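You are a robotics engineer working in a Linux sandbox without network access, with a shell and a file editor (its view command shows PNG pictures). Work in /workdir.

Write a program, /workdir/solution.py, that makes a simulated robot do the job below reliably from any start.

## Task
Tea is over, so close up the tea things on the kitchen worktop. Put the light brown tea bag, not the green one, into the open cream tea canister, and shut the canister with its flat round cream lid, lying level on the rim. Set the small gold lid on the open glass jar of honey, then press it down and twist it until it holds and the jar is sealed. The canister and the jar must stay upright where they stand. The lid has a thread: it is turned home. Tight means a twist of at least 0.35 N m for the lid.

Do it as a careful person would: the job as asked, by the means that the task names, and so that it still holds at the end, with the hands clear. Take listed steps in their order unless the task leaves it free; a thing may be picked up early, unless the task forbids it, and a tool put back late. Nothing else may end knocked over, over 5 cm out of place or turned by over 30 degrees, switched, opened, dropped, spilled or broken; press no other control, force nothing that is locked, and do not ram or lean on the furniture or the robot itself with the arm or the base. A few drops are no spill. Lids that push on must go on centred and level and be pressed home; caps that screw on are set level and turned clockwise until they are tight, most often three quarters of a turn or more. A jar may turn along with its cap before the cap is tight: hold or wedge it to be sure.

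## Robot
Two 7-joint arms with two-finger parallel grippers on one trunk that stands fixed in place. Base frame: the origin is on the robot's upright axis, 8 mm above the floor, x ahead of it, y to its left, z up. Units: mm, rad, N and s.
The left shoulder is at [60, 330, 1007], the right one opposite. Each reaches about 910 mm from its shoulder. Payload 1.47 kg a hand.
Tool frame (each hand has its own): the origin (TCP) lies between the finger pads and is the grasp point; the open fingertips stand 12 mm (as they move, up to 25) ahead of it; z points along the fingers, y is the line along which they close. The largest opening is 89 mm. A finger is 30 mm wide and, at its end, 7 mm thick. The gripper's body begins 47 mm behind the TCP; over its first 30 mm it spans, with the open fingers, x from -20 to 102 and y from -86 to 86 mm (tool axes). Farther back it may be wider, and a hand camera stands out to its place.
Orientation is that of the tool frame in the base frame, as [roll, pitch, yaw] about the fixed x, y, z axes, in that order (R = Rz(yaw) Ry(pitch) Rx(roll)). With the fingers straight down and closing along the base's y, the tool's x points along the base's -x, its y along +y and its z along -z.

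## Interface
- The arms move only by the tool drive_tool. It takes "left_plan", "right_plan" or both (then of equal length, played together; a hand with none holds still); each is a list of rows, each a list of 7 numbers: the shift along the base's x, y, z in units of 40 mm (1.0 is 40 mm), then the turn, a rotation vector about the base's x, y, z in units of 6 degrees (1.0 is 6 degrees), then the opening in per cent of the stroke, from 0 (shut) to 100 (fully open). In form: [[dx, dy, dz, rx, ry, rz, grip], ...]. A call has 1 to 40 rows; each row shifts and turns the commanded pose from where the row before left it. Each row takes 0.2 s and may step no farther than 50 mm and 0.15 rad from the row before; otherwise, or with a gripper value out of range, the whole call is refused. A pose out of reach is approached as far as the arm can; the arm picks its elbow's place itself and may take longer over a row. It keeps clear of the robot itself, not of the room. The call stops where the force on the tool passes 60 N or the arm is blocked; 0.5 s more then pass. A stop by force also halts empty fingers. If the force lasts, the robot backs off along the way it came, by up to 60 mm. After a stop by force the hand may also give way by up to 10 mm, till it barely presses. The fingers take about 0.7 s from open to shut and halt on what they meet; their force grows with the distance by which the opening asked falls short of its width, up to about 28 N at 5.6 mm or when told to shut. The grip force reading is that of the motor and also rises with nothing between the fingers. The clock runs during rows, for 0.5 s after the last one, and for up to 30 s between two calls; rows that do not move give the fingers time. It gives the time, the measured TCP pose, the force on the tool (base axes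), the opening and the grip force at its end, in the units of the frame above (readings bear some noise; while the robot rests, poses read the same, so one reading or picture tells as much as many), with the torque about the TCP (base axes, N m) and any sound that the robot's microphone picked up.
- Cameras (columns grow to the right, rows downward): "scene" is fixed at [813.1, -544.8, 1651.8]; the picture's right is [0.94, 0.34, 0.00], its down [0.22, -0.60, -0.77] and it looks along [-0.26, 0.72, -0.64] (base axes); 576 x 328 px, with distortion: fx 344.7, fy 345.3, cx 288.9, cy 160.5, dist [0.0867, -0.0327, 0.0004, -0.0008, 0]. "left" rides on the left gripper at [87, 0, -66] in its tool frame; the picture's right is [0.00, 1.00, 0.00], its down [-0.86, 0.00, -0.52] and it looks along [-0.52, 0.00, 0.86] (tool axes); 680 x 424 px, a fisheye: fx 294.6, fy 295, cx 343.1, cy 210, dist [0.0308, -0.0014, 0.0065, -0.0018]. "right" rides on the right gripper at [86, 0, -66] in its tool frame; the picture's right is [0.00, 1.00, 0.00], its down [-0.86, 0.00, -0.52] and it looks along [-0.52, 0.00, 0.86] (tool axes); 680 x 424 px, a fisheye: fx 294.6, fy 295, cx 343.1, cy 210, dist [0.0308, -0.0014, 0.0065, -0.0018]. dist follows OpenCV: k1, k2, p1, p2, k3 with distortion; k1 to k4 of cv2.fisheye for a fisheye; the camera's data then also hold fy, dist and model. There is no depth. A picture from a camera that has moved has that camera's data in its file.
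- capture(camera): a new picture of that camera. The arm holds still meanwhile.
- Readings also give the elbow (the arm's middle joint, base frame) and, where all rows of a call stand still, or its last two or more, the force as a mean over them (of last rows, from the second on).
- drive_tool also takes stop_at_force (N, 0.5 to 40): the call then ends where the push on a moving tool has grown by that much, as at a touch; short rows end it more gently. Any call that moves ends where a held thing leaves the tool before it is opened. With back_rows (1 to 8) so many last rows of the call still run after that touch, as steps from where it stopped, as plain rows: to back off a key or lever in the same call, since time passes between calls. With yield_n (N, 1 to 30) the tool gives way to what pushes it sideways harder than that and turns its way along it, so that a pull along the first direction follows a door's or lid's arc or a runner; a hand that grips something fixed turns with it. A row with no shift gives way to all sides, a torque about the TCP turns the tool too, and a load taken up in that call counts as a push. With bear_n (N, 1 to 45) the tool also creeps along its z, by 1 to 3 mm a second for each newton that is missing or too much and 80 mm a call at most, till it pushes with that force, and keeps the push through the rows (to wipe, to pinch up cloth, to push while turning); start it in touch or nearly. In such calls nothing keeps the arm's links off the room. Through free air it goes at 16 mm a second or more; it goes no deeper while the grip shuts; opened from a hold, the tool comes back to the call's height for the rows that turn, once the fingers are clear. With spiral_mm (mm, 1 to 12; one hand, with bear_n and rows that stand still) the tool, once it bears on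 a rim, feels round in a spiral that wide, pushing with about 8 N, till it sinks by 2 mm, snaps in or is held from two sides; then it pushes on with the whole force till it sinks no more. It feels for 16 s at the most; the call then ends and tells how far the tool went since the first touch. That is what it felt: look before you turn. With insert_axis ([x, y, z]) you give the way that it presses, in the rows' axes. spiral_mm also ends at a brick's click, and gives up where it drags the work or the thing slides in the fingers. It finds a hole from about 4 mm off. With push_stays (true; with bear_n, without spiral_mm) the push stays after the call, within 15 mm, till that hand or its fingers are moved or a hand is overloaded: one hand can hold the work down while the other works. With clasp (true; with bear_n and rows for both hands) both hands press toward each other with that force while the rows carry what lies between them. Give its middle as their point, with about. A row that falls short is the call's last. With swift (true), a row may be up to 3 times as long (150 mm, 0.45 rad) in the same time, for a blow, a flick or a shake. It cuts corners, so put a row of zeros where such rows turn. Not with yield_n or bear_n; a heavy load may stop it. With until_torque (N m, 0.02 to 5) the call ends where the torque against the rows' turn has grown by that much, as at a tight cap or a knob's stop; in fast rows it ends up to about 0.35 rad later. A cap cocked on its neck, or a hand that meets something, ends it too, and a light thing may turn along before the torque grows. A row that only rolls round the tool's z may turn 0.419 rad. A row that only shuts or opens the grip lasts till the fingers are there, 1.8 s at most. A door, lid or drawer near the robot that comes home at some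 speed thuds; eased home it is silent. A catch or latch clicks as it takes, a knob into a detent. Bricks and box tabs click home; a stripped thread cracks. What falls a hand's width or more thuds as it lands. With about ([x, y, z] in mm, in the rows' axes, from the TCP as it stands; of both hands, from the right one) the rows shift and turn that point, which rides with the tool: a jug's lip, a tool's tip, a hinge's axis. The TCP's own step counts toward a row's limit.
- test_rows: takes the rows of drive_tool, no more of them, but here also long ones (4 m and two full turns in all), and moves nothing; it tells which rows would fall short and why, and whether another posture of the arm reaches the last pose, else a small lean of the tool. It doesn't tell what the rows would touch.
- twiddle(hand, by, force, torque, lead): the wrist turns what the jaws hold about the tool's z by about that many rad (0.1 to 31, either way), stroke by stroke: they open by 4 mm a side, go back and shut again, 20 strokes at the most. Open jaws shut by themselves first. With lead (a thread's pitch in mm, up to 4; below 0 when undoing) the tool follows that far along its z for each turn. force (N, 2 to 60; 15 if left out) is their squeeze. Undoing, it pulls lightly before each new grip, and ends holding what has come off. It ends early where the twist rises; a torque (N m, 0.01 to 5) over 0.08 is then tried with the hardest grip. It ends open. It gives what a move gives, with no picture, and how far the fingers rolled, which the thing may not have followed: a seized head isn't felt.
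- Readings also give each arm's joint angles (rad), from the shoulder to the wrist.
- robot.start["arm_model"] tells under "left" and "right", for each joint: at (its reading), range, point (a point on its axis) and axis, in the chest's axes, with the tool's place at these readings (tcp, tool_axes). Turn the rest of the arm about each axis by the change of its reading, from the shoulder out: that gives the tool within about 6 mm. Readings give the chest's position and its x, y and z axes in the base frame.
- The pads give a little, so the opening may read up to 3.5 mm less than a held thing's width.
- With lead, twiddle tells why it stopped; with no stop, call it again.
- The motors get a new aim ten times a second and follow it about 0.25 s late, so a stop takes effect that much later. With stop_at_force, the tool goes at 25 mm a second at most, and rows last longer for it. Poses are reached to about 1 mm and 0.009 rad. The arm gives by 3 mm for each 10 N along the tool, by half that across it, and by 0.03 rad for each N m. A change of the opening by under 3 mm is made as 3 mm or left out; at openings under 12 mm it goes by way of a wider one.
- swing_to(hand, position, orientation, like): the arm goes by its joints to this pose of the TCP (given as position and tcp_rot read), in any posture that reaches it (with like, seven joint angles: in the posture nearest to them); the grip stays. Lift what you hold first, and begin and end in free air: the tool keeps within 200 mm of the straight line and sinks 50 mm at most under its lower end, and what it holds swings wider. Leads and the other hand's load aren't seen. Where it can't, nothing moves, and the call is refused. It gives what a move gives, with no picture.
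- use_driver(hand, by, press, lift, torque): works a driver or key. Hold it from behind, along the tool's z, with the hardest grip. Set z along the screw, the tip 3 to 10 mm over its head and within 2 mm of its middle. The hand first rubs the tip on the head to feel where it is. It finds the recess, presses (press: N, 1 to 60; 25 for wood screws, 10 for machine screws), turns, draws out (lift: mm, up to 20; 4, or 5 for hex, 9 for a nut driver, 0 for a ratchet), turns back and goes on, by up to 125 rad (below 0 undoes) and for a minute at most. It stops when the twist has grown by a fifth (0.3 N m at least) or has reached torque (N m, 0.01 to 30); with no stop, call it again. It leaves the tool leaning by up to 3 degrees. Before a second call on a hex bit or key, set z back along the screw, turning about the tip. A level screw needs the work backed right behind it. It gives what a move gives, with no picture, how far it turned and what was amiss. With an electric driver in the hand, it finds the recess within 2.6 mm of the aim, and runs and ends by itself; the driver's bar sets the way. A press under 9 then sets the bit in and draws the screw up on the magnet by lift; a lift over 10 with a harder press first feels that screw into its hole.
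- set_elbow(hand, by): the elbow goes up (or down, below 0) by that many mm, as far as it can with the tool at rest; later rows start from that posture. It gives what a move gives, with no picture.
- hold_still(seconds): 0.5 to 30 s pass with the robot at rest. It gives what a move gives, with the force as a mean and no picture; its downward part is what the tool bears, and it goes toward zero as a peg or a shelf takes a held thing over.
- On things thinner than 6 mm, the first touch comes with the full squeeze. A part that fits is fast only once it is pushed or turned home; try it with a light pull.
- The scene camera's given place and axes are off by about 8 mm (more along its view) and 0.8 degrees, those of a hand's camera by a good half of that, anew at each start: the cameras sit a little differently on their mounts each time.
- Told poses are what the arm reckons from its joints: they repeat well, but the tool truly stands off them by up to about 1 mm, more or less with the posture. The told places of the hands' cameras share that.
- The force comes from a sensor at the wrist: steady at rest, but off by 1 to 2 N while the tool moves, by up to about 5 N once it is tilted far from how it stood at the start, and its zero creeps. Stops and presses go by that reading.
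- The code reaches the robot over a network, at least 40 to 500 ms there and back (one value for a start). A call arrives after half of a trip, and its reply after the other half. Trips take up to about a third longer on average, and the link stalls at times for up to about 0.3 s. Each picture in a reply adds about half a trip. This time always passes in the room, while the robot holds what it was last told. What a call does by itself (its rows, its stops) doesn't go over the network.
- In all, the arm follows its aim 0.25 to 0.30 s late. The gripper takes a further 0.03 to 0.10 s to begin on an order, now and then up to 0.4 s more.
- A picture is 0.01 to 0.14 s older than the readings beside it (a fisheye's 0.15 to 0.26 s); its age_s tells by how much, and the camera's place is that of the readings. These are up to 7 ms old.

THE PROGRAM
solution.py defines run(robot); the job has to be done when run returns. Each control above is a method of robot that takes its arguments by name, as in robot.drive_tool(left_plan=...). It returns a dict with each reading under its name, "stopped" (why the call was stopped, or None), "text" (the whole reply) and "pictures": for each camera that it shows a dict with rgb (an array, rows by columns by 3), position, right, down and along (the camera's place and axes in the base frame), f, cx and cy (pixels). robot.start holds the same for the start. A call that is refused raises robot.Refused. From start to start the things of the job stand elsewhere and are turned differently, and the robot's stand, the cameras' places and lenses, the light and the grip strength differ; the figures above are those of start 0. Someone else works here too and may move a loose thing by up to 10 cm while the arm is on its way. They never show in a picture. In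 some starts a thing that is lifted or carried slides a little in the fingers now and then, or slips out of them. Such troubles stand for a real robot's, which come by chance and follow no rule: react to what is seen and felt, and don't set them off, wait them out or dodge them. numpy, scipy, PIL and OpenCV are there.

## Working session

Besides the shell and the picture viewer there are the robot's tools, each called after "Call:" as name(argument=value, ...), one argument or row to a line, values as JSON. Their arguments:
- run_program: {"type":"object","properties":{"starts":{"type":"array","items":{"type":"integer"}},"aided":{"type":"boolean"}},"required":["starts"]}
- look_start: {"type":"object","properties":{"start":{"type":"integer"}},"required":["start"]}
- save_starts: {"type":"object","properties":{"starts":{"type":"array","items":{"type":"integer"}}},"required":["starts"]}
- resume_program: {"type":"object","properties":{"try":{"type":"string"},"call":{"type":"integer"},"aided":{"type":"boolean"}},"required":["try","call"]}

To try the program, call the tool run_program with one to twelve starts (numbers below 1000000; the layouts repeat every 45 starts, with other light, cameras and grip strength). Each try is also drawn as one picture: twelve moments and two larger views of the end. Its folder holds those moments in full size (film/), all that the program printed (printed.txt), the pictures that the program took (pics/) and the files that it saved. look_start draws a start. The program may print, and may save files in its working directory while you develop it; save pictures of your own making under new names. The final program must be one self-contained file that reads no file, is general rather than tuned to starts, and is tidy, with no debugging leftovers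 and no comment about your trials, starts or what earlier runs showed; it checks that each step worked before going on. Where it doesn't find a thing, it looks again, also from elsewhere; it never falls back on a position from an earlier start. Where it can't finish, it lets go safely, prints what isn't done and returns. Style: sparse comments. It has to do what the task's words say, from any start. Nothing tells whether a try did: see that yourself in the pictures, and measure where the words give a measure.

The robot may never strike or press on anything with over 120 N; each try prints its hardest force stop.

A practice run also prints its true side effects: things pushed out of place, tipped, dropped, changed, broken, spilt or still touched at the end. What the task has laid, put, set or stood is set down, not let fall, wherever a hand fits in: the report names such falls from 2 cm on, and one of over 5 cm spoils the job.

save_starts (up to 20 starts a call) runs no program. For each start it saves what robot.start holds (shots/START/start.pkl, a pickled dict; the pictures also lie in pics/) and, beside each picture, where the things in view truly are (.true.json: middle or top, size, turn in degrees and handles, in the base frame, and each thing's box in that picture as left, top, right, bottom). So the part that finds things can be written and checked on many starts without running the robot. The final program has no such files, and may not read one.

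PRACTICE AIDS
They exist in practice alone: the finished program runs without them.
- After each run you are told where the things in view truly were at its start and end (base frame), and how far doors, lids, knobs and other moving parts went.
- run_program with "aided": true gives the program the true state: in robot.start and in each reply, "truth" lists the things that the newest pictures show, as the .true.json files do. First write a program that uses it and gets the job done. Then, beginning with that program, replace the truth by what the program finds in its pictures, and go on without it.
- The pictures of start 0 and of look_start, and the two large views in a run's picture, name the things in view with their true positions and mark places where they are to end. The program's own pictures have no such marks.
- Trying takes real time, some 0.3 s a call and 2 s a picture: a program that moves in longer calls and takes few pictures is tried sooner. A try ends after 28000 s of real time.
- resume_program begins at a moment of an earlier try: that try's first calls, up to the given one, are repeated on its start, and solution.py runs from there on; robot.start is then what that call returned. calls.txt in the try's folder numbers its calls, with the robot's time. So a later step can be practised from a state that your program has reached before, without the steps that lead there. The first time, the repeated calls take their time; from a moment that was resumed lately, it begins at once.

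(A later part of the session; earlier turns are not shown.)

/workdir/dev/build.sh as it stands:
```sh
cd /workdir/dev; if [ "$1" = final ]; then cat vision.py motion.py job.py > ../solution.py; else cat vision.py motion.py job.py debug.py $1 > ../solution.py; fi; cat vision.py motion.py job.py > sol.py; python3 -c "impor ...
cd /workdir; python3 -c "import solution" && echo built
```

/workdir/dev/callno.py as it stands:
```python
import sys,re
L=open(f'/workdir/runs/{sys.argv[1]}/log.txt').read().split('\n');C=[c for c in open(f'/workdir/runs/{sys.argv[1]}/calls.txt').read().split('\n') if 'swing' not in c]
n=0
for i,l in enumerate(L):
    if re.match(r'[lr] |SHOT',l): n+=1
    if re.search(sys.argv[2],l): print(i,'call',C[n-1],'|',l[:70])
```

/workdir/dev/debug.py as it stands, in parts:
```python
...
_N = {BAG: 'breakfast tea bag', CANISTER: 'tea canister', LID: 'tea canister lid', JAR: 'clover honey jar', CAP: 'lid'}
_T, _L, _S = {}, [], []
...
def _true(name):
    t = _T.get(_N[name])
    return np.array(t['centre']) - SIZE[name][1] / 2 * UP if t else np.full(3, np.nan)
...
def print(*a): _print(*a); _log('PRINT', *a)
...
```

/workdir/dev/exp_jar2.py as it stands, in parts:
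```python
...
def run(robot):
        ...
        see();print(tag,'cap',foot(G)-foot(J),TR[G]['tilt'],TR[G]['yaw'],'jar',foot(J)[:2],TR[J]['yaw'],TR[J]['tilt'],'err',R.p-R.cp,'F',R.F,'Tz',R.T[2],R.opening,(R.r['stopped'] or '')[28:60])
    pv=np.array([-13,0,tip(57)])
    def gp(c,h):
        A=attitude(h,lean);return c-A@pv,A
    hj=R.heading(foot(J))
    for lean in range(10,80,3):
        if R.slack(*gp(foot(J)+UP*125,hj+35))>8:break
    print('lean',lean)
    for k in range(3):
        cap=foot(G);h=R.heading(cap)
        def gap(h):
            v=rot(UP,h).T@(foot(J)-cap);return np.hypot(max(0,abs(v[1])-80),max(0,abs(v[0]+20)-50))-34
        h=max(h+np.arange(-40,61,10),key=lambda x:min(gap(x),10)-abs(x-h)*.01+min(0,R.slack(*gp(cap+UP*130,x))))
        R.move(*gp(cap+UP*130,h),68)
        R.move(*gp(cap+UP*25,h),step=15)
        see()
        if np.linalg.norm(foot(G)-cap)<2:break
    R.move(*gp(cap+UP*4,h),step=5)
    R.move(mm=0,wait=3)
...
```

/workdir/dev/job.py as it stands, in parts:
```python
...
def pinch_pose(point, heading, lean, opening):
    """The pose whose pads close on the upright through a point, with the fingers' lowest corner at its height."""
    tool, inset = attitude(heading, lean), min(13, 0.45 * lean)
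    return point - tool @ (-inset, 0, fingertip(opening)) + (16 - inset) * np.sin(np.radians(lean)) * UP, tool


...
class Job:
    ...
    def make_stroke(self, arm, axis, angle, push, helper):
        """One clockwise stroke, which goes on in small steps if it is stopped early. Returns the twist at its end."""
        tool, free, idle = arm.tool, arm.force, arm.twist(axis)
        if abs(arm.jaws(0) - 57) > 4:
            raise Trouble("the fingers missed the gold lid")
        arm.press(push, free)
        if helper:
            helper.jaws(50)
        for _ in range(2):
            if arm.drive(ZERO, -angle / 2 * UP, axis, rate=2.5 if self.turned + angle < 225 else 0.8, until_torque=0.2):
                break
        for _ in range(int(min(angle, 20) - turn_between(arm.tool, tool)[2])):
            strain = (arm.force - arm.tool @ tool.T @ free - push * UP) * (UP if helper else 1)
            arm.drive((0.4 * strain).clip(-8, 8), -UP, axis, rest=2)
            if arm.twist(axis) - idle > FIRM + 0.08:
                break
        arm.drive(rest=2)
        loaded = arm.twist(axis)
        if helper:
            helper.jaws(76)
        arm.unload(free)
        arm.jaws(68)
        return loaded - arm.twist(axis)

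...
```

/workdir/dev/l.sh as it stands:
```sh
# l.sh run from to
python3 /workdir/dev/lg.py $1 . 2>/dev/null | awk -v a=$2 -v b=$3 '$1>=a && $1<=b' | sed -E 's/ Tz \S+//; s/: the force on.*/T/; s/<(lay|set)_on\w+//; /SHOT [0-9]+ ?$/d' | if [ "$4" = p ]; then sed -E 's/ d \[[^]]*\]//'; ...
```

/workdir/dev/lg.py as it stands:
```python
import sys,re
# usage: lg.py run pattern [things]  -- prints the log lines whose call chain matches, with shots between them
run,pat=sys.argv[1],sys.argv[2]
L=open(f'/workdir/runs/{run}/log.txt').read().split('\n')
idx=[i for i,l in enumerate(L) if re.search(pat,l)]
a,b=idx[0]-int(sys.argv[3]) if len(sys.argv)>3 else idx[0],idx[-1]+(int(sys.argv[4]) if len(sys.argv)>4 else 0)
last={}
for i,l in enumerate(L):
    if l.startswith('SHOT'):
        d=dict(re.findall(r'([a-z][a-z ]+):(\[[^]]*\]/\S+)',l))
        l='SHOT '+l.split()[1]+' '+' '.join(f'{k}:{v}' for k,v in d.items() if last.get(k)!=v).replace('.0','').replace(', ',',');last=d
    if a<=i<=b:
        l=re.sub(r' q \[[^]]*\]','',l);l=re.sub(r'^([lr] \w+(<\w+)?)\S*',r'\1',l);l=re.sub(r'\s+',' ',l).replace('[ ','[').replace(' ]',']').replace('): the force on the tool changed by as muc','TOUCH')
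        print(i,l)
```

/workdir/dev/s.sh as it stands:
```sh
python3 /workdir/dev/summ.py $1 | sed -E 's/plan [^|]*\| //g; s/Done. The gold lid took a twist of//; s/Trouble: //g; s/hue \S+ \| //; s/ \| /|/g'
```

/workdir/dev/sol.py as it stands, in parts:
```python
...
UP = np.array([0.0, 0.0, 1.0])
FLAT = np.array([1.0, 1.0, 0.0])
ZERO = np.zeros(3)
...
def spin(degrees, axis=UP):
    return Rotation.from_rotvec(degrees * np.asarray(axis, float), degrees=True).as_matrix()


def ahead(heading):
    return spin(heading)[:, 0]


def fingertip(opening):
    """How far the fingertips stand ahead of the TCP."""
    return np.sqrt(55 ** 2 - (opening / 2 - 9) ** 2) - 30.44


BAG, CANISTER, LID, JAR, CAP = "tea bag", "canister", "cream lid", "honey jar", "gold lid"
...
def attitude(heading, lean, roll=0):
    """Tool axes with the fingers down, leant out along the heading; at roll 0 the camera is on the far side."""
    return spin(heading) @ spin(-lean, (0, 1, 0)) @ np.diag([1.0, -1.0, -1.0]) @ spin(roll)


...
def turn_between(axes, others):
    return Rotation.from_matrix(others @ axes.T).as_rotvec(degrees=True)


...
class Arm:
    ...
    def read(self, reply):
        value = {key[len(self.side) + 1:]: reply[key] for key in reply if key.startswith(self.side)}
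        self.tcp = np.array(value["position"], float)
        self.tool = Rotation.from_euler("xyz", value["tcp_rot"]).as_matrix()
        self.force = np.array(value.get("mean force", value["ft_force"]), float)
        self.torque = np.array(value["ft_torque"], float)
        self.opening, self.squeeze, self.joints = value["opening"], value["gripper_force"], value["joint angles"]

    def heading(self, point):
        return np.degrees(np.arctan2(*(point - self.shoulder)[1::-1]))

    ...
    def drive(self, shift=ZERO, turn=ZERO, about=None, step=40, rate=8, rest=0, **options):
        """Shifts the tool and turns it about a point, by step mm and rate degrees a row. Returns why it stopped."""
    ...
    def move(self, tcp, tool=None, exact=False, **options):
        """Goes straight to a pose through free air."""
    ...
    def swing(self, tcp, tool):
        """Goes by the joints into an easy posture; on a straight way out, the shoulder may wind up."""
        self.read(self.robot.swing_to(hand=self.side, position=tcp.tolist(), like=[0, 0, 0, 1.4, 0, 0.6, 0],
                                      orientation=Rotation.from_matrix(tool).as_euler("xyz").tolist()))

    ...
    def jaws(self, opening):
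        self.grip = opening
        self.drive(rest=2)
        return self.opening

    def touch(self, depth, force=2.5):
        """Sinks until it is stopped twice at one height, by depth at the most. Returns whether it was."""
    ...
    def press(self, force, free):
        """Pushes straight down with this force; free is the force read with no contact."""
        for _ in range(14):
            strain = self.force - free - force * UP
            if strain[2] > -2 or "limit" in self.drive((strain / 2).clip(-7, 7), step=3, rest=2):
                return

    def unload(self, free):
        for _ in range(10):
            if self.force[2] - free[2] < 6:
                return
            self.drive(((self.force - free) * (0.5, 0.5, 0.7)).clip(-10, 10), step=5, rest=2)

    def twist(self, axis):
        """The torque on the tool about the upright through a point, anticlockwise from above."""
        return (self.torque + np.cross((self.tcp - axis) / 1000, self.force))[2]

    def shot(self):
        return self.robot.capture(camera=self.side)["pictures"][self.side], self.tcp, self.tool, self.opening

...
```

Call:
resume_program(
  try="054_start301",
  call=112,
  aided=true,
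)

```text
start 301: the program ran to its end; ended at 291 s after 59 calls; force stops 0; side effects: none; picture: runs/055_start301/film.png
truly, at the start (base frame, mm): breakfast tea bag middle [722.0, 198.0, 917.0], turned 6.0 degrees; tea canister middle [849.0, 231.0, 981.0], turned 6.0 degrees; tea canister lid middle [737.0, 351.0, 927.0], turned 6.0 degrees; clover honey jar middle [897.0, -97.0, 970.0], turned -105.0 degrees
truly, at the end (base frame, mm): tea canister middle [849.0, 229.0, 981.0], turned 4.0 degrees; tea canister lid middle [849.0, 229.0, 1054.0], turned -5.0 degrees; clover honey jar middle [897.0, -97.0, 970.0], turned -105.0 degrees
truly, parts that move: kettle lid turns from 0 (shut) to 82 (open) degrees: -0 at the start, -0 to -0 on the way, -0 at the end; cutlery unit right drawer slides from 0 (shut) to 417 (open) mm: 0 at the start, 0 to 0 on the way, 0 at the end
True
```

```bash
cd /workdir/dev && cp job.py job_v55.py; for r in $(ls ../runs | grep -E 'start(1|37|46|82|91|127|136|172|217)$'); do n=$(grep -c 'CALL wring' ../runs/$r/log.txt 2>/dev/null); echo -n "$r:$(wc -l < ../runs/$r/calls.txt):$n "; done; echo; for k in 030 031 032 033 034 035 036 037 038; do sh s.sh $k 2>/dev/null | grep -E '^(1|37|46|82|91|127|136|172|217):' | sed "s/^/$k /" | cut -c1-420; done
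```

```text
010_start1:91: 019_start1:27: 020_start37:27: 022_start1:581:0 023_start1:: 024_start1:440:0 025_start1:463:0 026_start1:67:0 026_start127:75:0 026_start136:71:0 026_start172:62:0 026_start37:72:0 026_start46:68:0 026_start82:67:0 026_start91:72:0 027_start1:432:0 028_start37:249:1 028_start46:48:0 028_start91:339:1 029_start91:230:0 030_start37:205:0 031_start91:246:0 032_start37:225:0 033_start91:224:0 034_start37:204:0 035_start37:190:0 036_start91:200:0 037_start37:257:1 037_start46:269:7 037_start91:209:2 038_start217:345:3 
030 37: [10]11 o-2.7 G13 P10 d11.2 z0.7 t0 y166|o-4.3 G26 P17 d13.8 z1.0 t|[25]13 o-2.0 G16 P10 d13.4 z1.2 t1 y152|o-2.0 G27 P16 d13.4 z1.0 t|[37]15 o-8.3 G0 P2 d22.2 z-6.6 t0 y150|| [46]17 o-8.1 G0 P0 d23.9 z-5.7 t1 y150|| [56]19 o-7.6 G0 P-0 d46.7 z-5.7 t9 y150|| END lid(27,162,-55)t0 can(0,0)
031 91: [8]11 y285 o-4.6 G28 P11 d13.9 z1.8 t0 y271|o-5.0 G28 P18 d15.1 z|[22]13 y270 o-0.8 G28 P8 d12.6 z-0.2 t0 y269|o-0.8 G28 P14 d12.9 z|[34]13 y270 o-7.9 G19 P13 d17.6 z3.4 t0 y268|o-7.9 G20 P20 d17.1 z|[47]13 y268 o-4.7 G27 P11 d14.6 z2.1 t1 y267|o-5.2 G28 P18 d14.4 z|[61]14 y267 o-2.3 G28 P9 d15.0 z0.1 t0 y268|o-2.3 G28 P16 d14.9 z0|[74]14 y267 o-7.9 G21 P12 d17.7 z3.3 t1 y266|o-7.9 G22 P19 d18.0 z|[87]14 y266
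032 37: [11]11 y167 o-7.0 G22 P13 d15.5 z2.9 t1 y157|o-7.4 G21 P19 d16.3 z|[26]13 y156 o-2.3 G27 P10 d13.1 z1.8 t1 y156|o-2.3 G27 P17 d13.3 z|[40]13 y154 o-16.3 G0 P0 d25.4 z-6.0 t0 y151|| [49]13 y151 o-16.7 G0 P-0 d47.6 z-5.5 t9 y150|| [59]14 y150 o-15.5 G0 P1 d26.2 z-5.7 t9 y150|| [69]14 y150 o-15.5 G0 P-0 d25.4 z-6.7 t7 y150|| [78]14 y150 o-16.7 G0 P-0 d25.6 z-6.5 t0 y150|| END lid(27,162,-55)t0 can(0,0)
033 91: [16]10 o-2.2 G17 P9 d11.3 T0.04 t0 y280|o-3.3 G24 P22 d12.8 T0.00 |[33]12 o-3.1 G11 P12 d12.9 T0.02 t1 y264|o-3.6 G27 P22 d13.0 T-0.0|[49]13.5 o-3.6 G11 P10 d15.4 T0.03 t0 y264|o-3.6 G26 P21 d15.7 T0.|[67]15 o-0.6 G18 P9 d15.2 T-0.00 t0 y260|o-1.1 G28 P20 d14.6 T0.01|END lid(35,160,-54)t0 can(0,0)
034 37: [14]10 o-3.0 G13 P10 d10.8 T-0.02 t0 y167|o-4.2 G23 P21 d11.8 T-0.|[29]12 o-3.2 G11 P9 d12.7 T-0.01 t0 y155|o-4.0 G24 P21 d13.1 T-0.0|[44]13.5 o-1.6 G16 P9 d13.3 T0.01 t0 y150|o-1.6 G26 P20 d13.0 T-0.|[57]15 o-3.1 G14 P10 d15.8 T0.02 t0 y149|o-3.9 G24 P20 d16.4 T-0.0|END lid(27,162,-55)t0 can(0,0)
035 37: [26]table mm [3.1 3.5 3.9 4.5 4.6 5.5 5.3 5.5 4.2 5.5] 158.0|[36]mu [ -5. -10. -14. -17. -16. -16. -18. -16.] [4. 7. 0.] 0|END lid(27,162,-55)t0 can(0,0)
036 91: [25]table mm [2.2 2.1 2.9 3.5 3.4 3.5 3.7 4.4 4.4 4.6] 274.0|[35]mu [ -5.  -9. -12. -10. -13. -10. -12. -12.] [7. 8. 0.] 0|END lid(35,160,-54)t0 can(0,0)
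037 37: [16]N!lid|cap T rel(0,0,55)t0 y55 jar(0,2)0|s275:2|cap T rel(0,0,53)t0 y170 jar(-4,4)-47|w12:29|cap T rel(0,0,53)t0 y159 jar(9,-5)-43|[221]the right arm was stopped: stopped in row 5 (right hand|cap T rel(0,0,53)t0 y159 jar(9,-5)-43|cap T rel(0,0,53)t0 y159 jar(9,-5)-43|[247]the right arm was stopped: stopped in row 5 (right hand|cap T rel(0,0,53)t0 y159 jar(9,-5)-43|cap T rel(0,0,53)t0 y159 jar(9,-5)-43|[274
037 46: [16]N!lid|cap T rel(0,0,56)t0 y168 jar(-1,1)0|s277:-0|cap T rel(0,0,53)t0 y271 jar(-1,2)-34|w-12:9|cap T rel(0,0,53)t0 y257 jar(-15,7)-27|w13.5:0|cap T rel(0,0,53)t0 y258 jar(-8,6)-30|w15.0:0|cap T rel(0,0,53)t0 y258 jar(-1,4)-31|w-16.5:15|cap T rel(0,0,53)t0 y258 jar(-13,7)-28|w18.0:20|cap T rel(0,0,53)t0 y258 jar(-3,4)-25|w19.5:0|cap T rel(0,0,53)t0 y258 jar(2,2)-23|w-21.0:0|cap T rel(0,0,53)t0 y258 jar(-3,
037 91: [16]N!lid|[48]H gold lid s1.0 t-0.1/3 e(-0,0,-1)|cap T rel(0,0,56)t0 y166 jar(0,1)1|s276:9|cap T rel(0,0,53)t0 y282 jar(-1,2)-48|w-12:36|cap T rel(0,0,53)t0 y265 jar(-6,9)-54|w13.5:46|cap T rel(0,0,53)t0 y266 jar(-2,5)-81|[1. 1.1 0.8]|[235]True 0.4559396154341365|END lid(35,160,-54)t0 can(0,0)
038 217: [16]N!lid|lid T rel(1,0,77)t5 can(4,-2)|[-0.1 -0.1 0. ]|cap T rel(0,0,55)t0 y54 jar(-1,1)0|s275:4|cap T rel(0,0,53)t0 y171 jar(-2,2)-47|w12:20|cap T rel(0,0,53)t0 y161 jar(7,-1)-45|w15:27|cap T rel(0,0,53)t0 y160 jar(16,-3)-42|w18:16|cap T rel(0,0,53)t0 y155 jar(27,-10)-31|cap T rel(0,0,53)t0 y155 jar(27,-10)-31|cap T rel(0,0,53)t0 y155 jar(27,-10)-31|cap T rel(0,0,53)t0 y155 jar(27,-10)-31|[410]Not done: scbash: ../runs/023_start1/calls.txt: No such file or directory
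```

```bash
cd /workdir/dev && for r in 038_start217 037_start37 037_start91 037_start46; do python3 callno.py $r 'move<wring' | head -1; head -1 ../runs/$r/calls.txt; done
cat > x6.py <<'E'

def _run(robot):
    job = Job(robot); arm = job.arms[1]
    def say(k):
        arm.shot(); j = _true(JAR); f = (arm.force - free) @ axes; m = (arm.torque - idle + np.cross((arm.tcp - jar - on_lid) / 1000, arm.force - free)) @ axes
        out.append('%s y%d j%s t%d F%s M%.2f,%.2f o%.0f|' % (k, (_T['lid']['yaw'] - _T[_N[JAR]]['yaw']) % 360, ((j - jar) @ axes)[:2].round().astype(int), _T[_N[JAR]]['tilt'], f.round().astype(int), m[0], m[2], arm.opening))
    for offset in (13, 16):
        arm.shot(); jar = _true(JAR); out = [offset]
        axes = spin(arm.heading(jar) + 30)
        y_jar, y_lid = np.sqrt(34 ** 2 - offset ** 2), -np.sqrt(28.3 ** 2 - offset ** 2)
        span = np.hypot(89, 8); drop = np.sqrt(span ** 2 - (y_jar - y_lid) ** 2)
        roll = np.degrees(np.arctan2(drop, y_jar - y_lid) - np.arctan2(8, 89))
        on_jar, on_lid = axes @ (-offset, y_jar, 115 - drop), axes @ (-offset, y_lid, 115)
        tool = axes @ spin(-(roll - 4), (1, 0, 0)) @ attitude(0, 0)
        tcp = jar + on_lid - tool @ (15, 44.5, fingertip(89) - 8); arm.grip = 89
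        arm.move(tcp + 80 * UP, tool); arm.drive(-72 * UP, step=5, stop_at_force=6); arm.move(tcp + 6 * UP, tool, exact=True)
        free, idle = arm.force, arm.torque
        arm.touch(12); say('touch%.1f' % (arm.tcp - tcp)[2])
        opt = dict(bear_n=45, insert_axis=[0, 0, -1], push_stays=True)
        arm.drive(rest=8, **opt); say('p')
        for k in range(4):
            arm.drive(turn=-4 * axes[:, 0], about=jar + on_lid - drop * UP, rate=0.5, rest=2, **opt); say('r')
        arm.drive(turn=turn_between(arm.tool, tool), about=jar + on_lid - drop * UP, rate=1.5)
        arm.unload(free); arm.move(tcp + 80 * UP, tool); say('end'); print(*out)
E
sh build.sh x6.py
```

```text
320 call 276 484.6 s drive_tool | r move<wring<g<tighten_one_handed<tighten_gold_lid p [ 479.1 -642.1 10
1 3.9 s swing_to
196 call 172 303.8 s drive_tool | r move<wring<g<tighten_one_handed<tighten_gold_lid p [ 476.6 -639.3 10
1 3.8 s swing_to
167 call 145 242.2 s drive_tool | r move<wring<g<tighten_one_handed<tighten_gold_lid p [ 521.4 -630.4 10
1 3.8 s swing_to
162 call 140 238.4 s drive_tool | r move<wring<g<tighten_one_handed<tighten_gold_lid p [ 522.1 -630.5 10
1 3.8 s swing_to
built
```

Call:
resume_program(
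  try="038_start217",
  call=275,
  aided=true,
)

```text
start 217: the program ran to its end; ended at 559 s after 46 calls; force stops 0; side effects: s clover honey jar tipped; s clover honey jar was pushed out of place; picture: runs/056_start217/film.png
truly, at the start (base frame, mm): breakfast tea bag middle [578.0, -369.0, 919.0], turned -47.0 degrees; tea canister middle [681.0, -450.0, 983.0], turned -47.0 degrees; tea canister lid middle [708.0, -288.0, 928.0], turned -47.0 degrees; clover honey jar middle [496.0, -667.0, 972.0], turned -79.0 degrees
truly, at the end (base frame, mm): breakfast tea bag middle [693.0, -449.0, 923.0], turned -10.0 degrees; tea canister middle [693.0, -450.0, 983.0], turned -46.0 degrees; tea canister lid middle [694.0, -450.0, 1055.0], turned -61.0 degrees; clover honey jar middle [632.0, -737.0, 943.0], turned -108.0 degrees
truly, parts that move: front right ring knob turns from 0 (shut) to 165 (open) degrees: 0 at the start, 0 to 0 on the way, 0 at the end; top oven dial turns from 0 (shut) to 200 (open) degrees: 0 at the start, 0 to 0 on the way, 0 at the end; kettle lid turns from 0 (shut) to 82 (open) degrees: -0 at the start, -0 to -0 on the way, -0 at the end; cutlery unit right drawer slides from 0 (shut) to 417 (open) mm: 0 at the start, 0 to 0 on the way, 0 at the end; kettle switch turns from 0 (shut) to 14 (open) degrees: -0 at the start, -0 to -0 on the way, -0 at the end
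13 touch1.1 y171 j[1 0] t0 F[ 0 -1  0] M0.03,-0.01 o89| p y170 j[10  7] t0 F[-2  0 24] M1.34,0.13 o89| r y170 j[11 11] t3 F[-6  2 45] M2.82,0.34 o90| r y169 j[12 13] t7 F[-3  4 45] M3.01,0.27 o89| r y169 j[14 14] t12 F[-3  4 46] M2.84,0.28 o89| r y180 j[140  27] t90 F[-1  0  9] M0.71,0.03 o89| end y180 j[145  40] t90 F[0 0 0] M0.03,0.04 o89|
16 touch-6.7 y180 j[  1 -16] t90 F[0 0 0] M-0.02,0.06 o89| p y180 j[12 -2] t90 F[-4  4 15] M1.80,0.38 o88| r y180 j[13  0] t90 F[-15   8  47] M5.10,0.90 o87| r y180 j[14  0] t90 F[-14   8  46] M5.12,0.87 o88| r y180 j[14  0] t90 F[-13   9  47] M5.34,0.79 o88| r y180 j[14  0] t90 F[-13   9  47] M5.44,0.83 o89| end y180 j[-14 -92] t90 F[0 0 0] M-0.04,0.04 o89|
```

```bash
cd /workdir/dev && python3 - <<'E'
s=open('x6.py').read()
s=s.replace("(13, 16)","(11, 13, 15)").replace("roll - 4","roll").replace("range(4)","range(2)")
s=s.replace("""        arm.move(tcp + 80 * UP, tool); arm.drive(-72 * UP, step=5, stop_at_force=6); arm.move(tcp + 6 * UP, tool, exact=True)
""","""        arm.move(tcp + axes @ (0, 6, 80), tool); arm.move(tcp + axes @ (0, 6, 10), tool); arm.move(tcp + axes @ (0, -2, 6), tool, exact=True)
""").replace("arm.drive(rest=8, **opt); say('p')","arm.press(10, free); say('q'); arm.drive(rest=14, **opt); say('p')").replace("arm.move(tcp + 80 * UP, tool); say","arm.move(arm.tcp + axes @ (0, 6, 14), tool); arm.move(tcp + axes @ (0, 8, 80), tool); say")
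open('x6.py','w').write(s)
E
sh build.sh x6.py
```

```text
built
```

Call:
resume_program(
  try="038_start217",
  call=275,
  aided=true,
)

```text
start 217: the program ran to its end; ended at 588 s after 73 calls; force stops 0; side effects: none; picture: runs/057_start217/film.png
truly, at the start (base frame, mm): breakfast tea bag middle [578.0, -369.0, 919.0], turned -47.0 degrees; tea canister middle [681.0, -450.0, 983.0], turned -47.0 degrees; tea canister lid middle [708.0, -288.0, 928.0], turned -47.0 degrees; clover honey jar middle [496.0, -667.0, 972.0], turned -79.0 degrees
truly, at the end (base frame, mm): tea canister middle [683.0, -453.0, 983.0], turned -47.0 degrees; tea canister lid middle [684.0, -453.0, 1055.0], turned -61.0 degrees; clover honey jar middle [535.0, -662.0, 972.0], turned -115.0 degrees; lid middle [535.0, -662.0, 1025.0], turned 34.0 degrees
11 touch-0.2 y170 j[ 1 -1] t0 F[-1  0  1] M0.02,0.04 o89| q y171 j[ 1 -1] t0 F[-1  0  9] M0.17,0.05 o89| p y168 j[ 7 -1] t0 F[-4  0 39] M1.15,0.20 o90| r y154 j[10 -1] t0 F[-3 -1 45] M2.11,0.17 o91| r y150 j[11  2] t3 F[-6  2 46] M2.61,0.33 o91| end y150 j[17  3] t0 F[0 0 0] M0.02,0.01 o89|
13 touch-0.4 y150 j[ 1 -1] t0 F[0 0 1] M-0.00,-0.03 o89| q y149 j[1 0] t0 F[-1  0  8] M0.17,0.06 o89| p y150 j[ 7 -1] t0 F[-4  0 39] M1.30,0.24 o90| r y149 j[7 2] t3 F[-6  1 46] M2.42,0.32 o90| r y150 j[9 4] t7 F[-4  4 46] M2.64,0.27 o90| end y150 j[11  2] t0 F[0 0 0] M-0.03,-0.03 o89|
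15 touch-0.0 y150 j[1 0] t0 F[0 0 1] M-0.01,-0.04 o89| q y149 j[1 0] t0 F[-1  0  9] M0.15,0.07 o89| p y150 j[ 6 -1] t0 F[-4  1 39] M1.33,0.21 o90| r y150 j[7 1] t3 F[-5  2 46] M2.42,0.31 o90| r y149 j[8 5] t7 F[-4  4 46] M2.56,0.28 o90| end y149 j[13  2] t0 F[0 0 0] M-0.01,-0.06 o89|
```

```bash
cd /workdir/dev && python3 - <<'E'
s=open('x6.py').read()
s=s.replace("(11, 13, 15)","(12, 17)").replace("range(2)","range(5 if offset < 13 else 3)").replace("turn=-4 *","turn=-1.7 *")
s=s.replace("(arm.tcp - jar - on_lid) / 1000","(arm.tcp - jar) / 1000").replace("M%.2f,%.2f o%.0f|","c%.0f,%.0f|").replace("m[0], m[2], arm.opening","-1000 * m[1] / max(f[2], 9), 1000 * m[0] / max(f[2], 9)")
s=s.replace("; say('touch%.1f' % (arm.tcp - tcp)[2])","").replace(" say('q'); arm.drive(rest=14, **opt)"," arm.drive(-6 * ahead(arm.heading(jar)), step=0.7, rest=8, **opt)")
open('x6.py','w').write(s)
E
sh build.sh x6.py
```

```text
built
```

Call:
resume_program(
  try="038_start217",
  call=275,
  aided=true,
)

```text
start 217: the program ran to its end; ended at 558 s after 52 calls; force stops 0; side effects: none; picture: runs/058_start217/film.png
truly, at the start (base frame, mm): breakfast tea bag middle [578.0, -369.0, 919.0], turned -47.0 degrees; tea canister middle [681.0, -450.0, 983.0], turned -47.0 degrees; tea canister lid middle [708.0, -288.0, 928.0], turned -47.0 degrees; clover honey jar middle [496.0, -667.0, 972.0], turned -79.0 degrees
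truly, at the end (base frame, mm): tea canister middle [683.0, -453.0, 983.0], turned -47.0 degrees; tea canister lid middle [684.0, -453.0, 1055.0], turned -61.0 degrees; clover honey jar middle [534.0, -666.0, 972.0], turned -113.0 degrees; lid middle [534.0, -666.0, 1025.0], turned 34.0 degrees
12 p y166 j[ 3 -1] t0 F[-2 -3 45] c-4,9| r y161 j[4 0] t0 F[-2 -4 45] c-2,21| r y155 j[6 1] t0 F[-1 -4 45] c-6,25| r y152 j[6 3] t1 F[-4 -2 46] c-2,25| r y151 j[7 4] t3 F[-4 -1 45] c-1,26| r y149 j[6 6] t4 F[-5  1 46] c-1,26| end y149 j[13  5] t0 F[0 0 0] c8,6|
17 p y149 j[ 4 -1] t0 F[-1 -4 45] c-16,16| r y149 j[4 0] t1 F[-2 -4 46] c-11,20| r y148 j[4 2] t3 F[-4 -3 46] c-8,22| r y146 j[5 5] t4 F[-5 -1 46] c-7,23| end y147 j[26 -1] t0 F[0 0 0] c-9,11|
```

Call:
resume_program(
  try="037_start91",
  call=144,
  aided=true,
)

```text
start 91: the program ran to its end; ended at 308 s after 51 calls; force stops 0; side effects: none; picture: runs/059_start91/film.png
truly, at the start (base frame, mm): breakfast tea bag middle [615.0, -384.0, 914.0], turned -50.0 degrees; tea canister middle [715.0, -470.0, 978.0], turned -50.0 degrees; tea canister lid middle [750.0, -310.0, 924.0], turned -50.0 degrees; clover honey jar middle [504.0, -610.0, 967.0], turned 160.0 degrees
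truly, at the end (base frame, mm): breakfast tea bag middle [615.0, -384.0, 914.0], turned -50.0 degrees; tea canister middle [715.0, -470.0, 978.0], turned -50.0 degrees; tea canister lid middle [750.0, -310.0, 924.0], turned -50.0 degrees; clover honey jar middle [517.0, -600.0, 967.0], turned 120.0 degrees; lid middle [517.0, -600.0, 1020.0], turned 24.0 degrees
truly, parts that move: front right ring knob turns from 0 (shut) to 165 (open) degrees: 0 at the start, 0 to 0 on the way, 0 at the end; back right ring knob turns from 0 (shut) to 165 (open) degrees: 0 at the start, 0 to 0 on the way, 0 at the end; top oven dial turns from 0 (shut) to 200 (open) degrees: 0 at the start, 0 to 0 on the way, 0 at the end
12 p y278 j[ 4 -1] t0 F[ 1 -5 46] c-11,9| r y275 j[ 4 -1] t0 F[ 1 -5 46] c-8,20| r y269 j[5 1] t0 F[-1 -5 46] c-8,26| r y267 j[5 2] t2 F[-2 -4 46] c-7,27| r y266 j[5 4] t3 F[-3 -2 46] c-4,26| r y264 j[6 6] t4 F[-4  0 47] c-3,27| end y264 j[10  6] t0 F[ 1 -1  0] c-15,12|
17 p y263 j[ 3 -2] t0 F[ 1 -6 45] c-15,16| r y263 j[ 3 -1] t1 F[-1 -5 45] c-8,21| r y263 j[3 1] t3 F[-2 -3 46] c-8,23| r y264 j[3 3] t4 F[-2 -1 45] c-7,23| end y264 j[4 2] t0 F[0 0 0] c3,6|
```

```bash
cd /workdir/dev && cat > x7.py <<'E'

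def _run(robot):
    job = Job(robot); left, arm = job.arms
    arm.shot(); jar = _true(JAR); arm.grip = 70
    tcp, tool = pinch_pose(jar + 104.5 * UP, arm.heading(jar), 15, 57)
    arm.move(tcp + 40 * UP, tool); arm.move(tcp, tool, exact=True); arm.jaws(0); arm.move(tcp + 110 * UP, step=10)
    arm.move(np.array([400, -500, arm.tcp[2]]), step=15)
    new = np.array([520, -170, jar[2] + 110]); axis = new + 104.5 * UP
    arm.move(*pinch_pose(axis + (-100, -80, 0), -20, 15, 57), step=15); arm.move(*pinch_pose(axis, -20, 15, 57), step=15, exact=True)
    h = left.heading(new); t = attitude(h, 75); left.grip = 89
    left.swing(new + 90 * UP - 110 * ahead(h), t); left.move(new + 46 * UP - 80 * ahead(h), t); left.move(new + 46 * UP - 5 * ahead(h), t, step=8); print(left.jaws(0))
    arm.jaws(68); idle = arm.twist(axis); arm.jaws(0); out = []
    for k in range(14):
        arm.drive(ZERO, -3 * UP, axis, rate=1, rest=2); arm.shot(); w = arm.twist(axis) - idle
        out.append('%d:%.0f' % ((_T['lid']['yaw'] - _T[_N[JAR]]['yaw']) % 360, 100 * w))
        if w > 0.7: break
    print(*out); job.arms.clear()
E
sh build.sh x7.py
```

```text
built
```

Call:
resume_program(
  try="038_start217",
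  call=275,
  aided=true,
)

```text
start 217: the program ran to its end; ended at 544 s after 42 calls; force stops 0; side effects: s clover honey jar was pushed out of place; s clover honey jar is still touched; s clover honey jar/cap is still touched; picture: runs/060_start217/film.png
truly, at the start (base frame, mm): breakfast tea bag middle [578.0, -369.0, 919.0], turned -47.0 degrees; tea canister middle [681.0, -450.0, 983.0], turned -47.0 degrees; tea canister lid middle [708.0, -288.0, 928.0], turned -47.0 degrees; clover honey jar middle [496.0, -667.0, 972.0], turned -79.0 degrees
truly, at the end (base frame, mm): tea canister middle [683.0, -453.0, 983.0], turned -47.0 degrees; tea canister lid middle [684.0, -453.0, 1055.0], turned -61.0 degrees; clover honey jar middle [518.0, -167.0, 1082.0], turned -124.0 degrees; lid middle [520.0, -170.0, 1134.0], turned 20.0 degrees; small glass board middle [685.0, -351.0, 913.0], turned -47.0 degrees
67.6
167:11 166:17 163:21 160:24 157:30 154:33 151:42 148:39 145:43 144:62 145:45 145:42 144:39 144:81
```

Call:
resume_program(
  try="037_start91",
  call=144,
  aided=true,
)

```text
start 91: the program ran to its end; ended at 299 s after 46 calls; force stops 0; side effects: none; picture: runs/061_start91/film.png
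truly, at the start (base frame, mm): breakfast tea bag middle [615.0, -384.0, 914.0], turned -50.0 degrees; tea canister middle [715.0, -470.0, 978.0], turned -50.0 degrees; tea canister lid middle [750.0, -310.0, 924.0], turned -50.0 degrees; clover honey jar middle [504.0, -610.0, 967.0], turned 160.0 degrees
truly, at the end (base frame, mm): breakfast tea bag middle [615.0, -384.0, 914.0], turned -50.0 degrees; tea canister middle [715.0, -470.0, 978.0], turned -50.0 degrees; tea canister lid middle [750.0, -310.0, 924.0], turned -50.0 degrees; clover honey jar middle [510.0, -609.0, 967.0], turned 113.0 degrees; small glass board middle [723.0, -372.0, 908.0], turned -50.0 degrees; lid middle [510.0, -609.0, 1020.0], turned 35.0 degrees
0.0
282:-1 282:-0 282:1 282:1 282:1 282:3 282:-0 282:2 282:2 282:1 282:2 282:2 282:1 282:2
```

```bash
cd /workdir/dev && python3 - <<'E'
s=open('x6.py').read()
s=s.replace("arm.drive(turn=-1.7 * axes[:, 0], about=jar + on_lid - drop * UP,","arm.drive(0.4 * (arm.force - free) * FLAT, -1.7 * axes[:, 0], about=jar + on_lid - 0.5 * drop * UP,")
s=s.replace("        arm.drive(turn=turn_between(arm.tool, tool), about=jar + on_lid - drop * UP, rate=1.5)\n","")
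s=s.replace("arm.move(arm.tcp + axes @ (0, 6, 14), tool)","arm.move(arm.tcp + axes @ (0, 3, 14), tool, step=2, rate=1.5)").replace("(12, 17)","(12, 16)").replace("5 if offset < 13 else 3","6 if offset < 13 else 4")
open('x6.py','w').write(s)
E
sh build.sh x6.py
```

```text
built
```

Call:
resume_program(
  try="038_start217",
  call=275,
  aided=true,
)

```text
start 217: the program ran to its end; ended at 563 s after 54 calls; force stops 0; side effects: s clover honey jar was pushed out of place; picture: runs/062_start217/film.png
truly, at the start (base frame, mm): breakfast tea bag middle [578.0, -369.0, 919.0], turned -47.0 degrees; tea canister middle [681.0, -450.0, 983.0], turned -47.0 degrees; tea canister lid middle [708.0, -288.0, 928.0], turned -47.0 degrees; clover honey jar middle [496.0, -667.0, 972.0], turned -79.0 degrees
truly, at the end (base frame, mm): tea canister middle [683.0, -453.0, 983.0], turned -47.0 degrees; tea canister lid middle [684.0, -453.0, 1055.0], turned -61.0 degrees; clover honey jar middle [557.0, -587.0, 969.0], turned -157.0 degrees; lid middle [561.0, -583.0, 1022.0], turned -13.0 degrees
12 p y166 j[ 3 -1] t0 F[-2 -3 45] c-4,9| r y163 j[4 0] t0 F[-2 -1 45] c-2,17| r y157 j[5 0] t0 F[-2  0 45] c-0,23| r y151 j[6 1] t0 F[-2  1 45] c-6,23| r y148 j[6 2] t2 F[-2  2 46] c-6,23| r y146 j[7 4] t3 F[-3  3 45] c-6,22| r y145 j[5 5] t4 F[-3  3 46] c-8,21| end y144 j[25 45] t0 F[0 0 0] c4,8|
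16 p y145 j[ 3 -1] t0 F[ 1 -5 46] c-14,18| r y145 j[ 3 -1] t1 F[-2  0 46] c-8,22| r y144 j[3 1] t2 F[-2  2 46] c-8,22| r y145 j[3 2] t4 F[-3  4 46] c-7,22| r y145 j[2 5] t6 F[-3  4 46] c-8,21| end y144 j[30 38] t7 F[0 0 0] c2,4|
```

Call:
resume_program(
  try="037_start91",
  call=144,
  aided=true,
)

```text
start 91: the program ran to its end; ended at 319 s after 59 calls; force stops 0; side effects: none; picture: runs/063_start91/film.png
truly, at the start (base frame, mm): breakfast tea bag middle [615.0, -384.0, 914.0], turned -50.0 degrees; tea canister middle [715.0, -470.0, 978.0], turned -50.0 degrees; tea canister lid middle [750.0, -310.0, 924.0], turned -50.0 degrees; clover honey jar middle [504.0, -610.0, 967.0], turned 160.0 degrees
truly, at the end (base frame, mm): breakfast tea bag middle [615.0, -384.0, 914.0], turned -50.0 degrees; tea canister middle [715.0, -470.0, 978.0], turned -50.0 degrees; tea canister lid middle [750.0, -310.0, 924.0], turned -50.0 degrees; clover honey jar middle [518.0, -587.0, 967.0], turned 98.0 degrees; lid middle [518.0, -587.0, 1020.0], turned -4.0 degrees
12 p y277 j[ 4 -1] t0 F[ 1 -5 46] c-10,13| r y275 j[ 4 -1] t0 F[-1 -1 46] c-3,19| r y271 j[5 0] t0 F[-2  0 46] c-1,25| r y264 j[6 1] t1 F[-2  2 46] c-8,24| r y263 j[6 2] t2 F[-1  2 46] c-7,26| r y262 j[6 4] t4 F[-3  5 47] c-4,25| r y261 j[6 6] t6 F[-1  5 46] c-7,23| end y261 j[16 20] t0 F[1 0 0] c-15,2|
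16 p y261 j[ 3 -1] t0 F[ 1 -5 45] c-19,11| r y260 j[ 3 -1] t0 F[-2 -1 46] c-9,22| r y260 j[3 1] t1 F[-3  1 46] c-8,23| r y259 j[3 2] t3 F[-2  3 46] c-11,21| r y258 j[2 3] t4 F[-3  4 46] c-10,22| end y258 j[-2  2] t0 F[0 0 0] c-5,-9|
```

```bash
cd /workdir/dev && python3 - <<'E'
s=open('x6.py').read()
s=s.replace("rest=2, **opt); say('r')\n","""rest=2, **opt)
        say('r')
        arm.drive(turn=5 * axes[:, 0], about=jar + axes @ (0, 20, 0), rate=0.7); say('b')
        arm.unload(free); say('u')
        arm.drive(turn=turn_between(arm.tool, tool) + 4 * axes[:, 0], about=jar + on_lid, rate=1); say('o')
""").replace("arm.unload(free); arm.move(arm.tcp + axes @ (0, 3, 14), tool, step=2, rate=1.5); arm.move(tcp + axes @ (0, 8, 80), tool)","arm.move(arm.tcp + axes @ (0, 8, 80), step=5)")
open('x6.py','w').write(s)
E
sh build.sh x6.py
```

```text
built
```

Call:
resume_program(
  try="038_start217",
  call=275,
  aided=true,
)

```text
start 217: the program ran to its end; ended at 567 s after 51 calls; force stops 1, the hardest at 87 N; side effects: s clover honey jar was pushed out of place; picture: runs/064_start217/film.png
truly, at the start (base frame, mm): breakfast tea bag middle [578.0, -369.0, 919.0], turned -47.0 degrees; tea canister middle [681.0, -450.0, 983.0], turned -47.0 degrees; tea canister lid middle [708.0, -288.0, 928.0], turned -47.0 degrees; clover honey jar middle [496.0, -667.0, 972.0], turned -79.0 degrees
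truly, at the end (base frame, mm): tea canister middle [683.0, -453.0, 983.0], turned -47.0 degrees; tea canister lid middle [684.0, -453.0, 1055.0], turned -61.0 degrees; clover honey jar middle [566.0, -724.0, 967.0], turned -121.0 degrees
12 p y166 j[ 3 -1] t0 F[-2 -3 45] c-4,9| r y145 j[5 5] t5 F[-4  4 46] c-7,21| b y145 j[13 -4] t0 F[0 0 0] c4,5| u y145 j[13 -4] t0 F[0 0 0] c4,5| o y145 j[13 -5] t0 F[0 0 0] c3,6| end y145 j[13 -5] t0 F[0 0 0] c1,6|
16 p y145 j[ 3 -2] t0 F[ 1 -5 45] c-16,16| r y145 j[4 6] t8 F[-4  4 46] c-11,17| b y145 j[ 66 -44] t0 F[1 0 2] c-15,12| u y145 j[ 66 -44] t0 F[1 0 2] c-15,12| o y145 j[ 66 -44] t0 F[0 0 0] c-4,-2| end y145 j[ 66 -44] t0 F[0 0 0] c-1,2|
```

Call:
resume_program(
  try="037_start91",
  call=144,
  aided=true,
)

```text
start 91: the program ran to its end; ended at 326 s after 56 calls; force stops 0; side effects: none; picture: runs/065_start91/film.png
truly, at the start (base frame, mm): breakfast tea bag middle [615.0, -384.0, 914.0], turned -50.0 degrees; tea canister middle [715.0, -470.0, 978.0], turned -50.0 degrees; tea canister lid middle [750.0, -310.0, 924.0], turned -50.0 degrees; clover honey jar middle [504.0, -610.0, 967.0], turned 160.0 degrees
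truly, at the end (base frame, mm): breakfast tea bag middle [615.0, -384.0, 914.0], turned -50.0 degrees; tea canister middle [715.0, -470.0, 978.0], turned -50.0 degrees; tea canister lid middle [750.0, -310.0, 924.0], turned -50.0 degrees; clover honey jar middle [503.0, -612.0, 967.0], turned 120.0 degrees; lid middle [503.0, -612.0, 1020.0], turned 18.0 degrees
12 p y279 j[ 3 -1] t0 F[ 1 -5 45] c-10,10| r y261 j[6 5] t5 F[-3  5 46] c-3,23| b y261 j[7 0] t0 F[ 2  4 44] c-12,16| u y261 j[ 1 -2] t0 F[0 0 0] c-2,-1| o y261 j[ 1 -2] t0 F[0 0 0] c7,-9| end y261 j[ 1 -2] t0 F[0 0 0] c-4,-8|
16 p y261 j[3 0] t0 F[ 1 -6 45] c-15,18| r y258 j[3 5] t5 F[-2  5 45] c-7,23| b y258 j[ 4 -1] t0 F[ 2  4 44] c-15,13| u y258 j[-1 -2] t0 F[0 0 0] c2,3| o y258 j[-1 -2] t0 F[ 0 -1  0] c-5,15| end y258 j[-1 -2] t0 F[0 0 0] c-4,6|
```

```bash
cd /workdir/dev && python3 - <<'E'
s=open('x6.py').read()
s=s.replace("rate=0.7); say('b')","rate=0.4, **dict(opt, bear_n=20)); say('b')")
open('x6.py','w').write(s)
E
sh build.sh x6.py
```

```text
built
```

Call:
resume_program(
  try="038_start217",
  call=275,
  aided=true,
)

```text
start 217: the program ran to its end; ended at 572 s after 53 calls; force stops 0; side effects: none; picture: runs/066_start217/film.png
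truly, at the start (base frame, mm): breakfast tea bag middle [578.0, -369.0, 919.0], turned -47.0 degrees; tea canister middle [681.0, -450.0, 983.0], turned -47.0 degrees; tea canister lid middle [708.0, -288.0, 928.0], turned -47.0 degrees; clover honey jar middle [496.0, -667.0, 972.0], turned -79.0 degrees
truly, at the end (base frame, mm): tea canister middle [683.0, -453.0, 983.0], turned -47.0 degrees; tea canister lid middle [684.0, -453.0, 1055.0], turned -61.0 degrees; clover honey jar middle [533.0, -660.0, 972.0], turned -121.0 degrees; lid middle [533.0, -660.0, 1024.0], turned 24.0 degrees
12 p y166 j[ 3 -1] t0 F[-2 -3 45] c-4,9| r y145 j[5 5] t5 F[-4  4 46] c-7,21| b y145 j[23  3] t0 F[-1  2  9] c-37,45| u y145 j[23  3] t0 F[ 1 -1  3] c-10,11| o y145 j[23  3] t0 F[0 0 0] c-1,1| end y145 j[23  3] t0 F[0 0 0] c4,-10|
16 p y145 j[ 3 -2] t0 F[ 0 -4 45] c-14,15| r y145 j[2 4] t6 F[-2  4 45] c-11,18| b y144 j[0 0] t8 F[-1  1 21] c-18,-5| u y145 j[15  7] t0 F[0 0 0] c3,1| o y145 j[15  7] t0 F[0 0 0] c0,-3| end y145 j[15  7] t0 F[0 0 0] c-2,-9|
```

Call:
resume_program(
  try="037_start46",
  call=139,
  aided=true,
)

```text
start 46: the program ran to its end; ended at 317 s after 51 calls; force stops 0; side effects: none; picture: runs/067_start46/film.png
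truly, at the start (base frame, mm): breakfast tea bag middle [615.0, -384.0, 914.0], turned -50.0 degrees; tea canister middle [715.0, -470.0, 978.0], turned -50.0 degrees; tea canister lid middle [750.0, -310.0, 924.0], turned -50.0 degrees; clover honey jar middle [504.0, -610.0, 967.0], turned 160.0 degrees
truly, at the end (base frame, mm): breakfast tea bag middle [615.0, -384.0, 914.0], turned -50.0 degrees; tea canister middle [715.0, -470.0, 978.0], turned -50.0 degrees; tea canister lid middle [750.0, -310.0, 924.0], turned -50.0 degrees; clover honey jar middle [526.0, -607.0, 967.0], turned 112.0 degrees; lid middle [526.0, -607.0, 1020.0], turned 10.0 degrees
truly, parts that move: front right ring knob turns from 0 (shut) to 165 (open) degrees: 0 at the start, 0 to 0 on the way, 0 at the end; back right ring knob turns from 0 (shut) to 165 (open) degrees: 0 at the start, 0 to 0 on the way, 0 at the end; top oven dial turns from 0 (shut) to 200 (open) degrees: 0 at the start, 0 to 0 on the way, 0 at the end
12 p y267 j[ 3 -1] t0 F[-2 -5 45] c-7,4| r y258 j[3 5] t5 F[-3  4 45] c-10,20| b y258 j[6 0] t0 F[0 1 5] c-11,6| u y258 j[6 0] t0 F[0 1 5] c-11,6| o y257 j[ 6 -4] t0 F[-1  0  0] c8,-6| end y257 j[ 6 -4] t0 F[-1  0  0] c22,-6|
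16 p y257 j[ 3 -1] t0 F[ 1 -6 45] c-15,17| r y257 j[2 5] t6 F[-2  5 45] c-11,21| b y258 j[16  7] t0 F[0 3 6] c-23,23| u y258 j[16  7] t0 F[0 3 6] c-23,23| o y258 j[17  6] t0 F[-1 -3  4] c-18,27| end y258 j[17  6] t0 F[0 0 0] c5,-3|
```

```bash
cd /workdir/dev && sh l.sh 065_start91 5 24 | grep -v SHOT | cut -c1-75; sh l.sh 064_start217 16 22 | grep -v SHOT | cut -c1-110
```

```text
5 r touch<run d [0.1 0.1 -0.1] F [-0.5 -0.6 0.6] op 88.7 G 0.1 TOUCH
6 r press<run d [0.3 0.1 -0.3] F [-0.4 -0.5 6.2] op 89.2 G 0.2 
7 r press<run d [0.2 0. -0.2] F [-1.4 -0.2 9.5] op 89.2 G 0.8 
8 r run d [2.2 0.9 -2.4] F [0. -5.2 44.8] op 89.9 G 1.7 
10 r run d [-0.2 0.4 -0.3] F [-2.2 -1.5 45.3] op 90.4 G 2.9 
11 r run d [-0.5 0.7 -0.8] F [-0.9 -0.8 45.] op 90.8 G 2.7 
12 r run d [-0.1 1.3 -0.5] F [-2.4 1.9 45.2] op 91.1 G 3.7 
13 r run d [-0.4 1.8 0.1] F [-2.1 3.2 44.7] op 91.1 G 3.2 
14 r run d [-0.7 2.3 0.] F [-1.6 4.6 45.1] op 91.1 G 3.2 
15 r run d [-0.5 1.7 0.] F [-2.8 5.3 45.4] op 91.1 G 2.9 
17 r run d [2. -6.8 -0.5] F [1.8 3.9 43.5] op 91.1 G 3.4 
19 r unload<run d [-3. -0.3 0.8] F [2.3 1.3 27.1] op 90.8 G 3.3 
20 r unload<run d [-2.3 -0.4 0.5] F [0.9 0.8 13.1] op 90.4 G 2.5 
21 r unload<run d [-3.5 -1.6 1.4] F [-0.6 -0.5 -0.6] op 88.7 G 0.1 
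23 r run d [0.3 4.6 5.3] F [-0.7 -0.2 -0.9] op 88.7 G 0.1 
17 r run d [-9.1 -10. -29.8] F [-1. -0.1 0.3] op 88.8 G 0.0 
20 r run d [1. 10.3 4.8] F [-0.8 -0.2 0.] op 88.8 G 0.0 
22 r move<run d [2. 8.9 80.1] F [-0.6 -0.4 -0.5] op 88.8 G 0.0 
```

```bash
cd /workdir/dev && python3 - <<'E'
s=open('x6.py').read()
a=s.index("        arm.drive(turn=5 * axes");b=s.index("        arm.unload(free); say('u')")
s=s[:a]+"""        for k in range(3):
            arm.drive(10 * UP + 2 * ahead(arm.heading(jar)), 2 * axes[:, 0], jar, rate=0.3); say('b')
"""+s[b:]
s=s.replace("(12, 16)","(13, 13.5)").replace("range(6 if offset < 13 else 4)","range(6 if offset < 13.1 else 3)").replace("; say('u')","").replace("; say('o')","").replace("; say('p')","")
open('x6.py','w').write(s)
E
sh build.sh x6.py
```

```text
built
```

Call:
resume_program(
  try="038_start217",
  call=275,
  aided=true,
)

```text
start 217: the program ran to its end; ended at 570 s after 51 calls; force stops 0; side effects: none; picture: runs/068_start217/film.png
truly, at the start (base frame, mm): breakfast tea bag middle [578.0, -369.0, 919.0], turned -47.0 degrees; tea canister middle [681.0, -450.0, 983.0], turned -47.0 degrees; tea canister lid middle [708.0, -288.0, 928.0], turned -47.0 degrees; clover honey jar middle [496.0, -667.0, 972.0], turned -79.0 degrees
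truly, at the end (base frame, mm): tea canister middle [683.0, -453.0, 983.0], turned -47.0 degrees; tea canister lid middle [684.0, -453.0, 1055.0], turned -61.0 degrees; clover honey jar middle [503.0, -677.0, 972.0], turned -123.0 degrees; lid middle [503.0, -677.0, 1025.0], turned 22.0 degrees
13 r y145 j[5 5] t4 F[-3  3 46] c-8,20| b y145 j[6 3] t3 F[-1  5 29] c-11,15| b y145 j[ 7 -1] t0 F[0 0 0] c11,0| b y145 j[ 7 -1] t0 F[0 0 0] c5,-5| end y145 j[ 7 -1] t0 F[0 0 0] c12,-3|
13.5 r y146 j[4 2] t4 F[-3  3 45] c-4,25| b y146 j[4 1] t2 F[ 1  3 29] c-10,24| b y146 j[ 3 -6] t0 F[ 0  2 16] c-10,17| b y145 j[  2 -10] t0 F[0 0 0] c-4,8| end y145 j[  3 -10] t0 F[0 0 0] c-1,-6|
```

Call:
resume_program(
  try="037_start46",
  call=139,
  aided=true,
)

```text
start 46: the program ran to its end; ended at 320 s after 52 calls; force stops 0; side effects: none; picture: runs/069_start46/film.png
truly, at the start (base frame, mm): breakfast tea bag middle [615.0, -384.0, 914.0], turned -50.0 degrees; tea canister middle [715.0, -470.0, 978.0], turned -50.0 degrees; tea canister lid middle [750.0, -310.0, 924.0], turned -50.0 degrees; clover honey jar middle [504.0, -610.0, 967.0], turned 160.0 degrees
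truly, at the end (base frame, mm): breakfast tea bag middle [615.0, -384.0, 914.0], turned -50.0 degrees; tea canister middle [715.0, -470.0, 978.0], turned -50.0 degrees; tea canister lid middle [750.0, -310.0, 924.0], turned -50.0 degrees; clover honey jar middle [506.0, -622.0, 967.0], turned 122.0 degrees; lid middle [506.0, -622.0, 1020.0], turned 20.0 degrees
13 r y257 j[3 5] t6 F[-3  4 46] c-11,21| b y257 j[3 2] t4 F[ 0  4 26] c-17,20| b y257 j[ 3 -4] t0 F[0 0 0] c2,6| b y257 j[ 4 -4] t0 F[0 0 0] c-2,9| end y258 j[ 4 -4] t0 F[ 0 -1  0] c16,16|
13.5 r y258 j[2 2] t3 F[-1  4 45] c-7,22| b y258 j[3 1] t2 F[ 1  4 29] c-11,23| b y257 j[ 0 -5] t0 F[ 0  3 12] c-3,10| b y258 j[ -1 -10] t0 F[0 0 0] c-0,-8| end y258 j[ -1 -10] t0 F[0 0 0] c3,-4|
```

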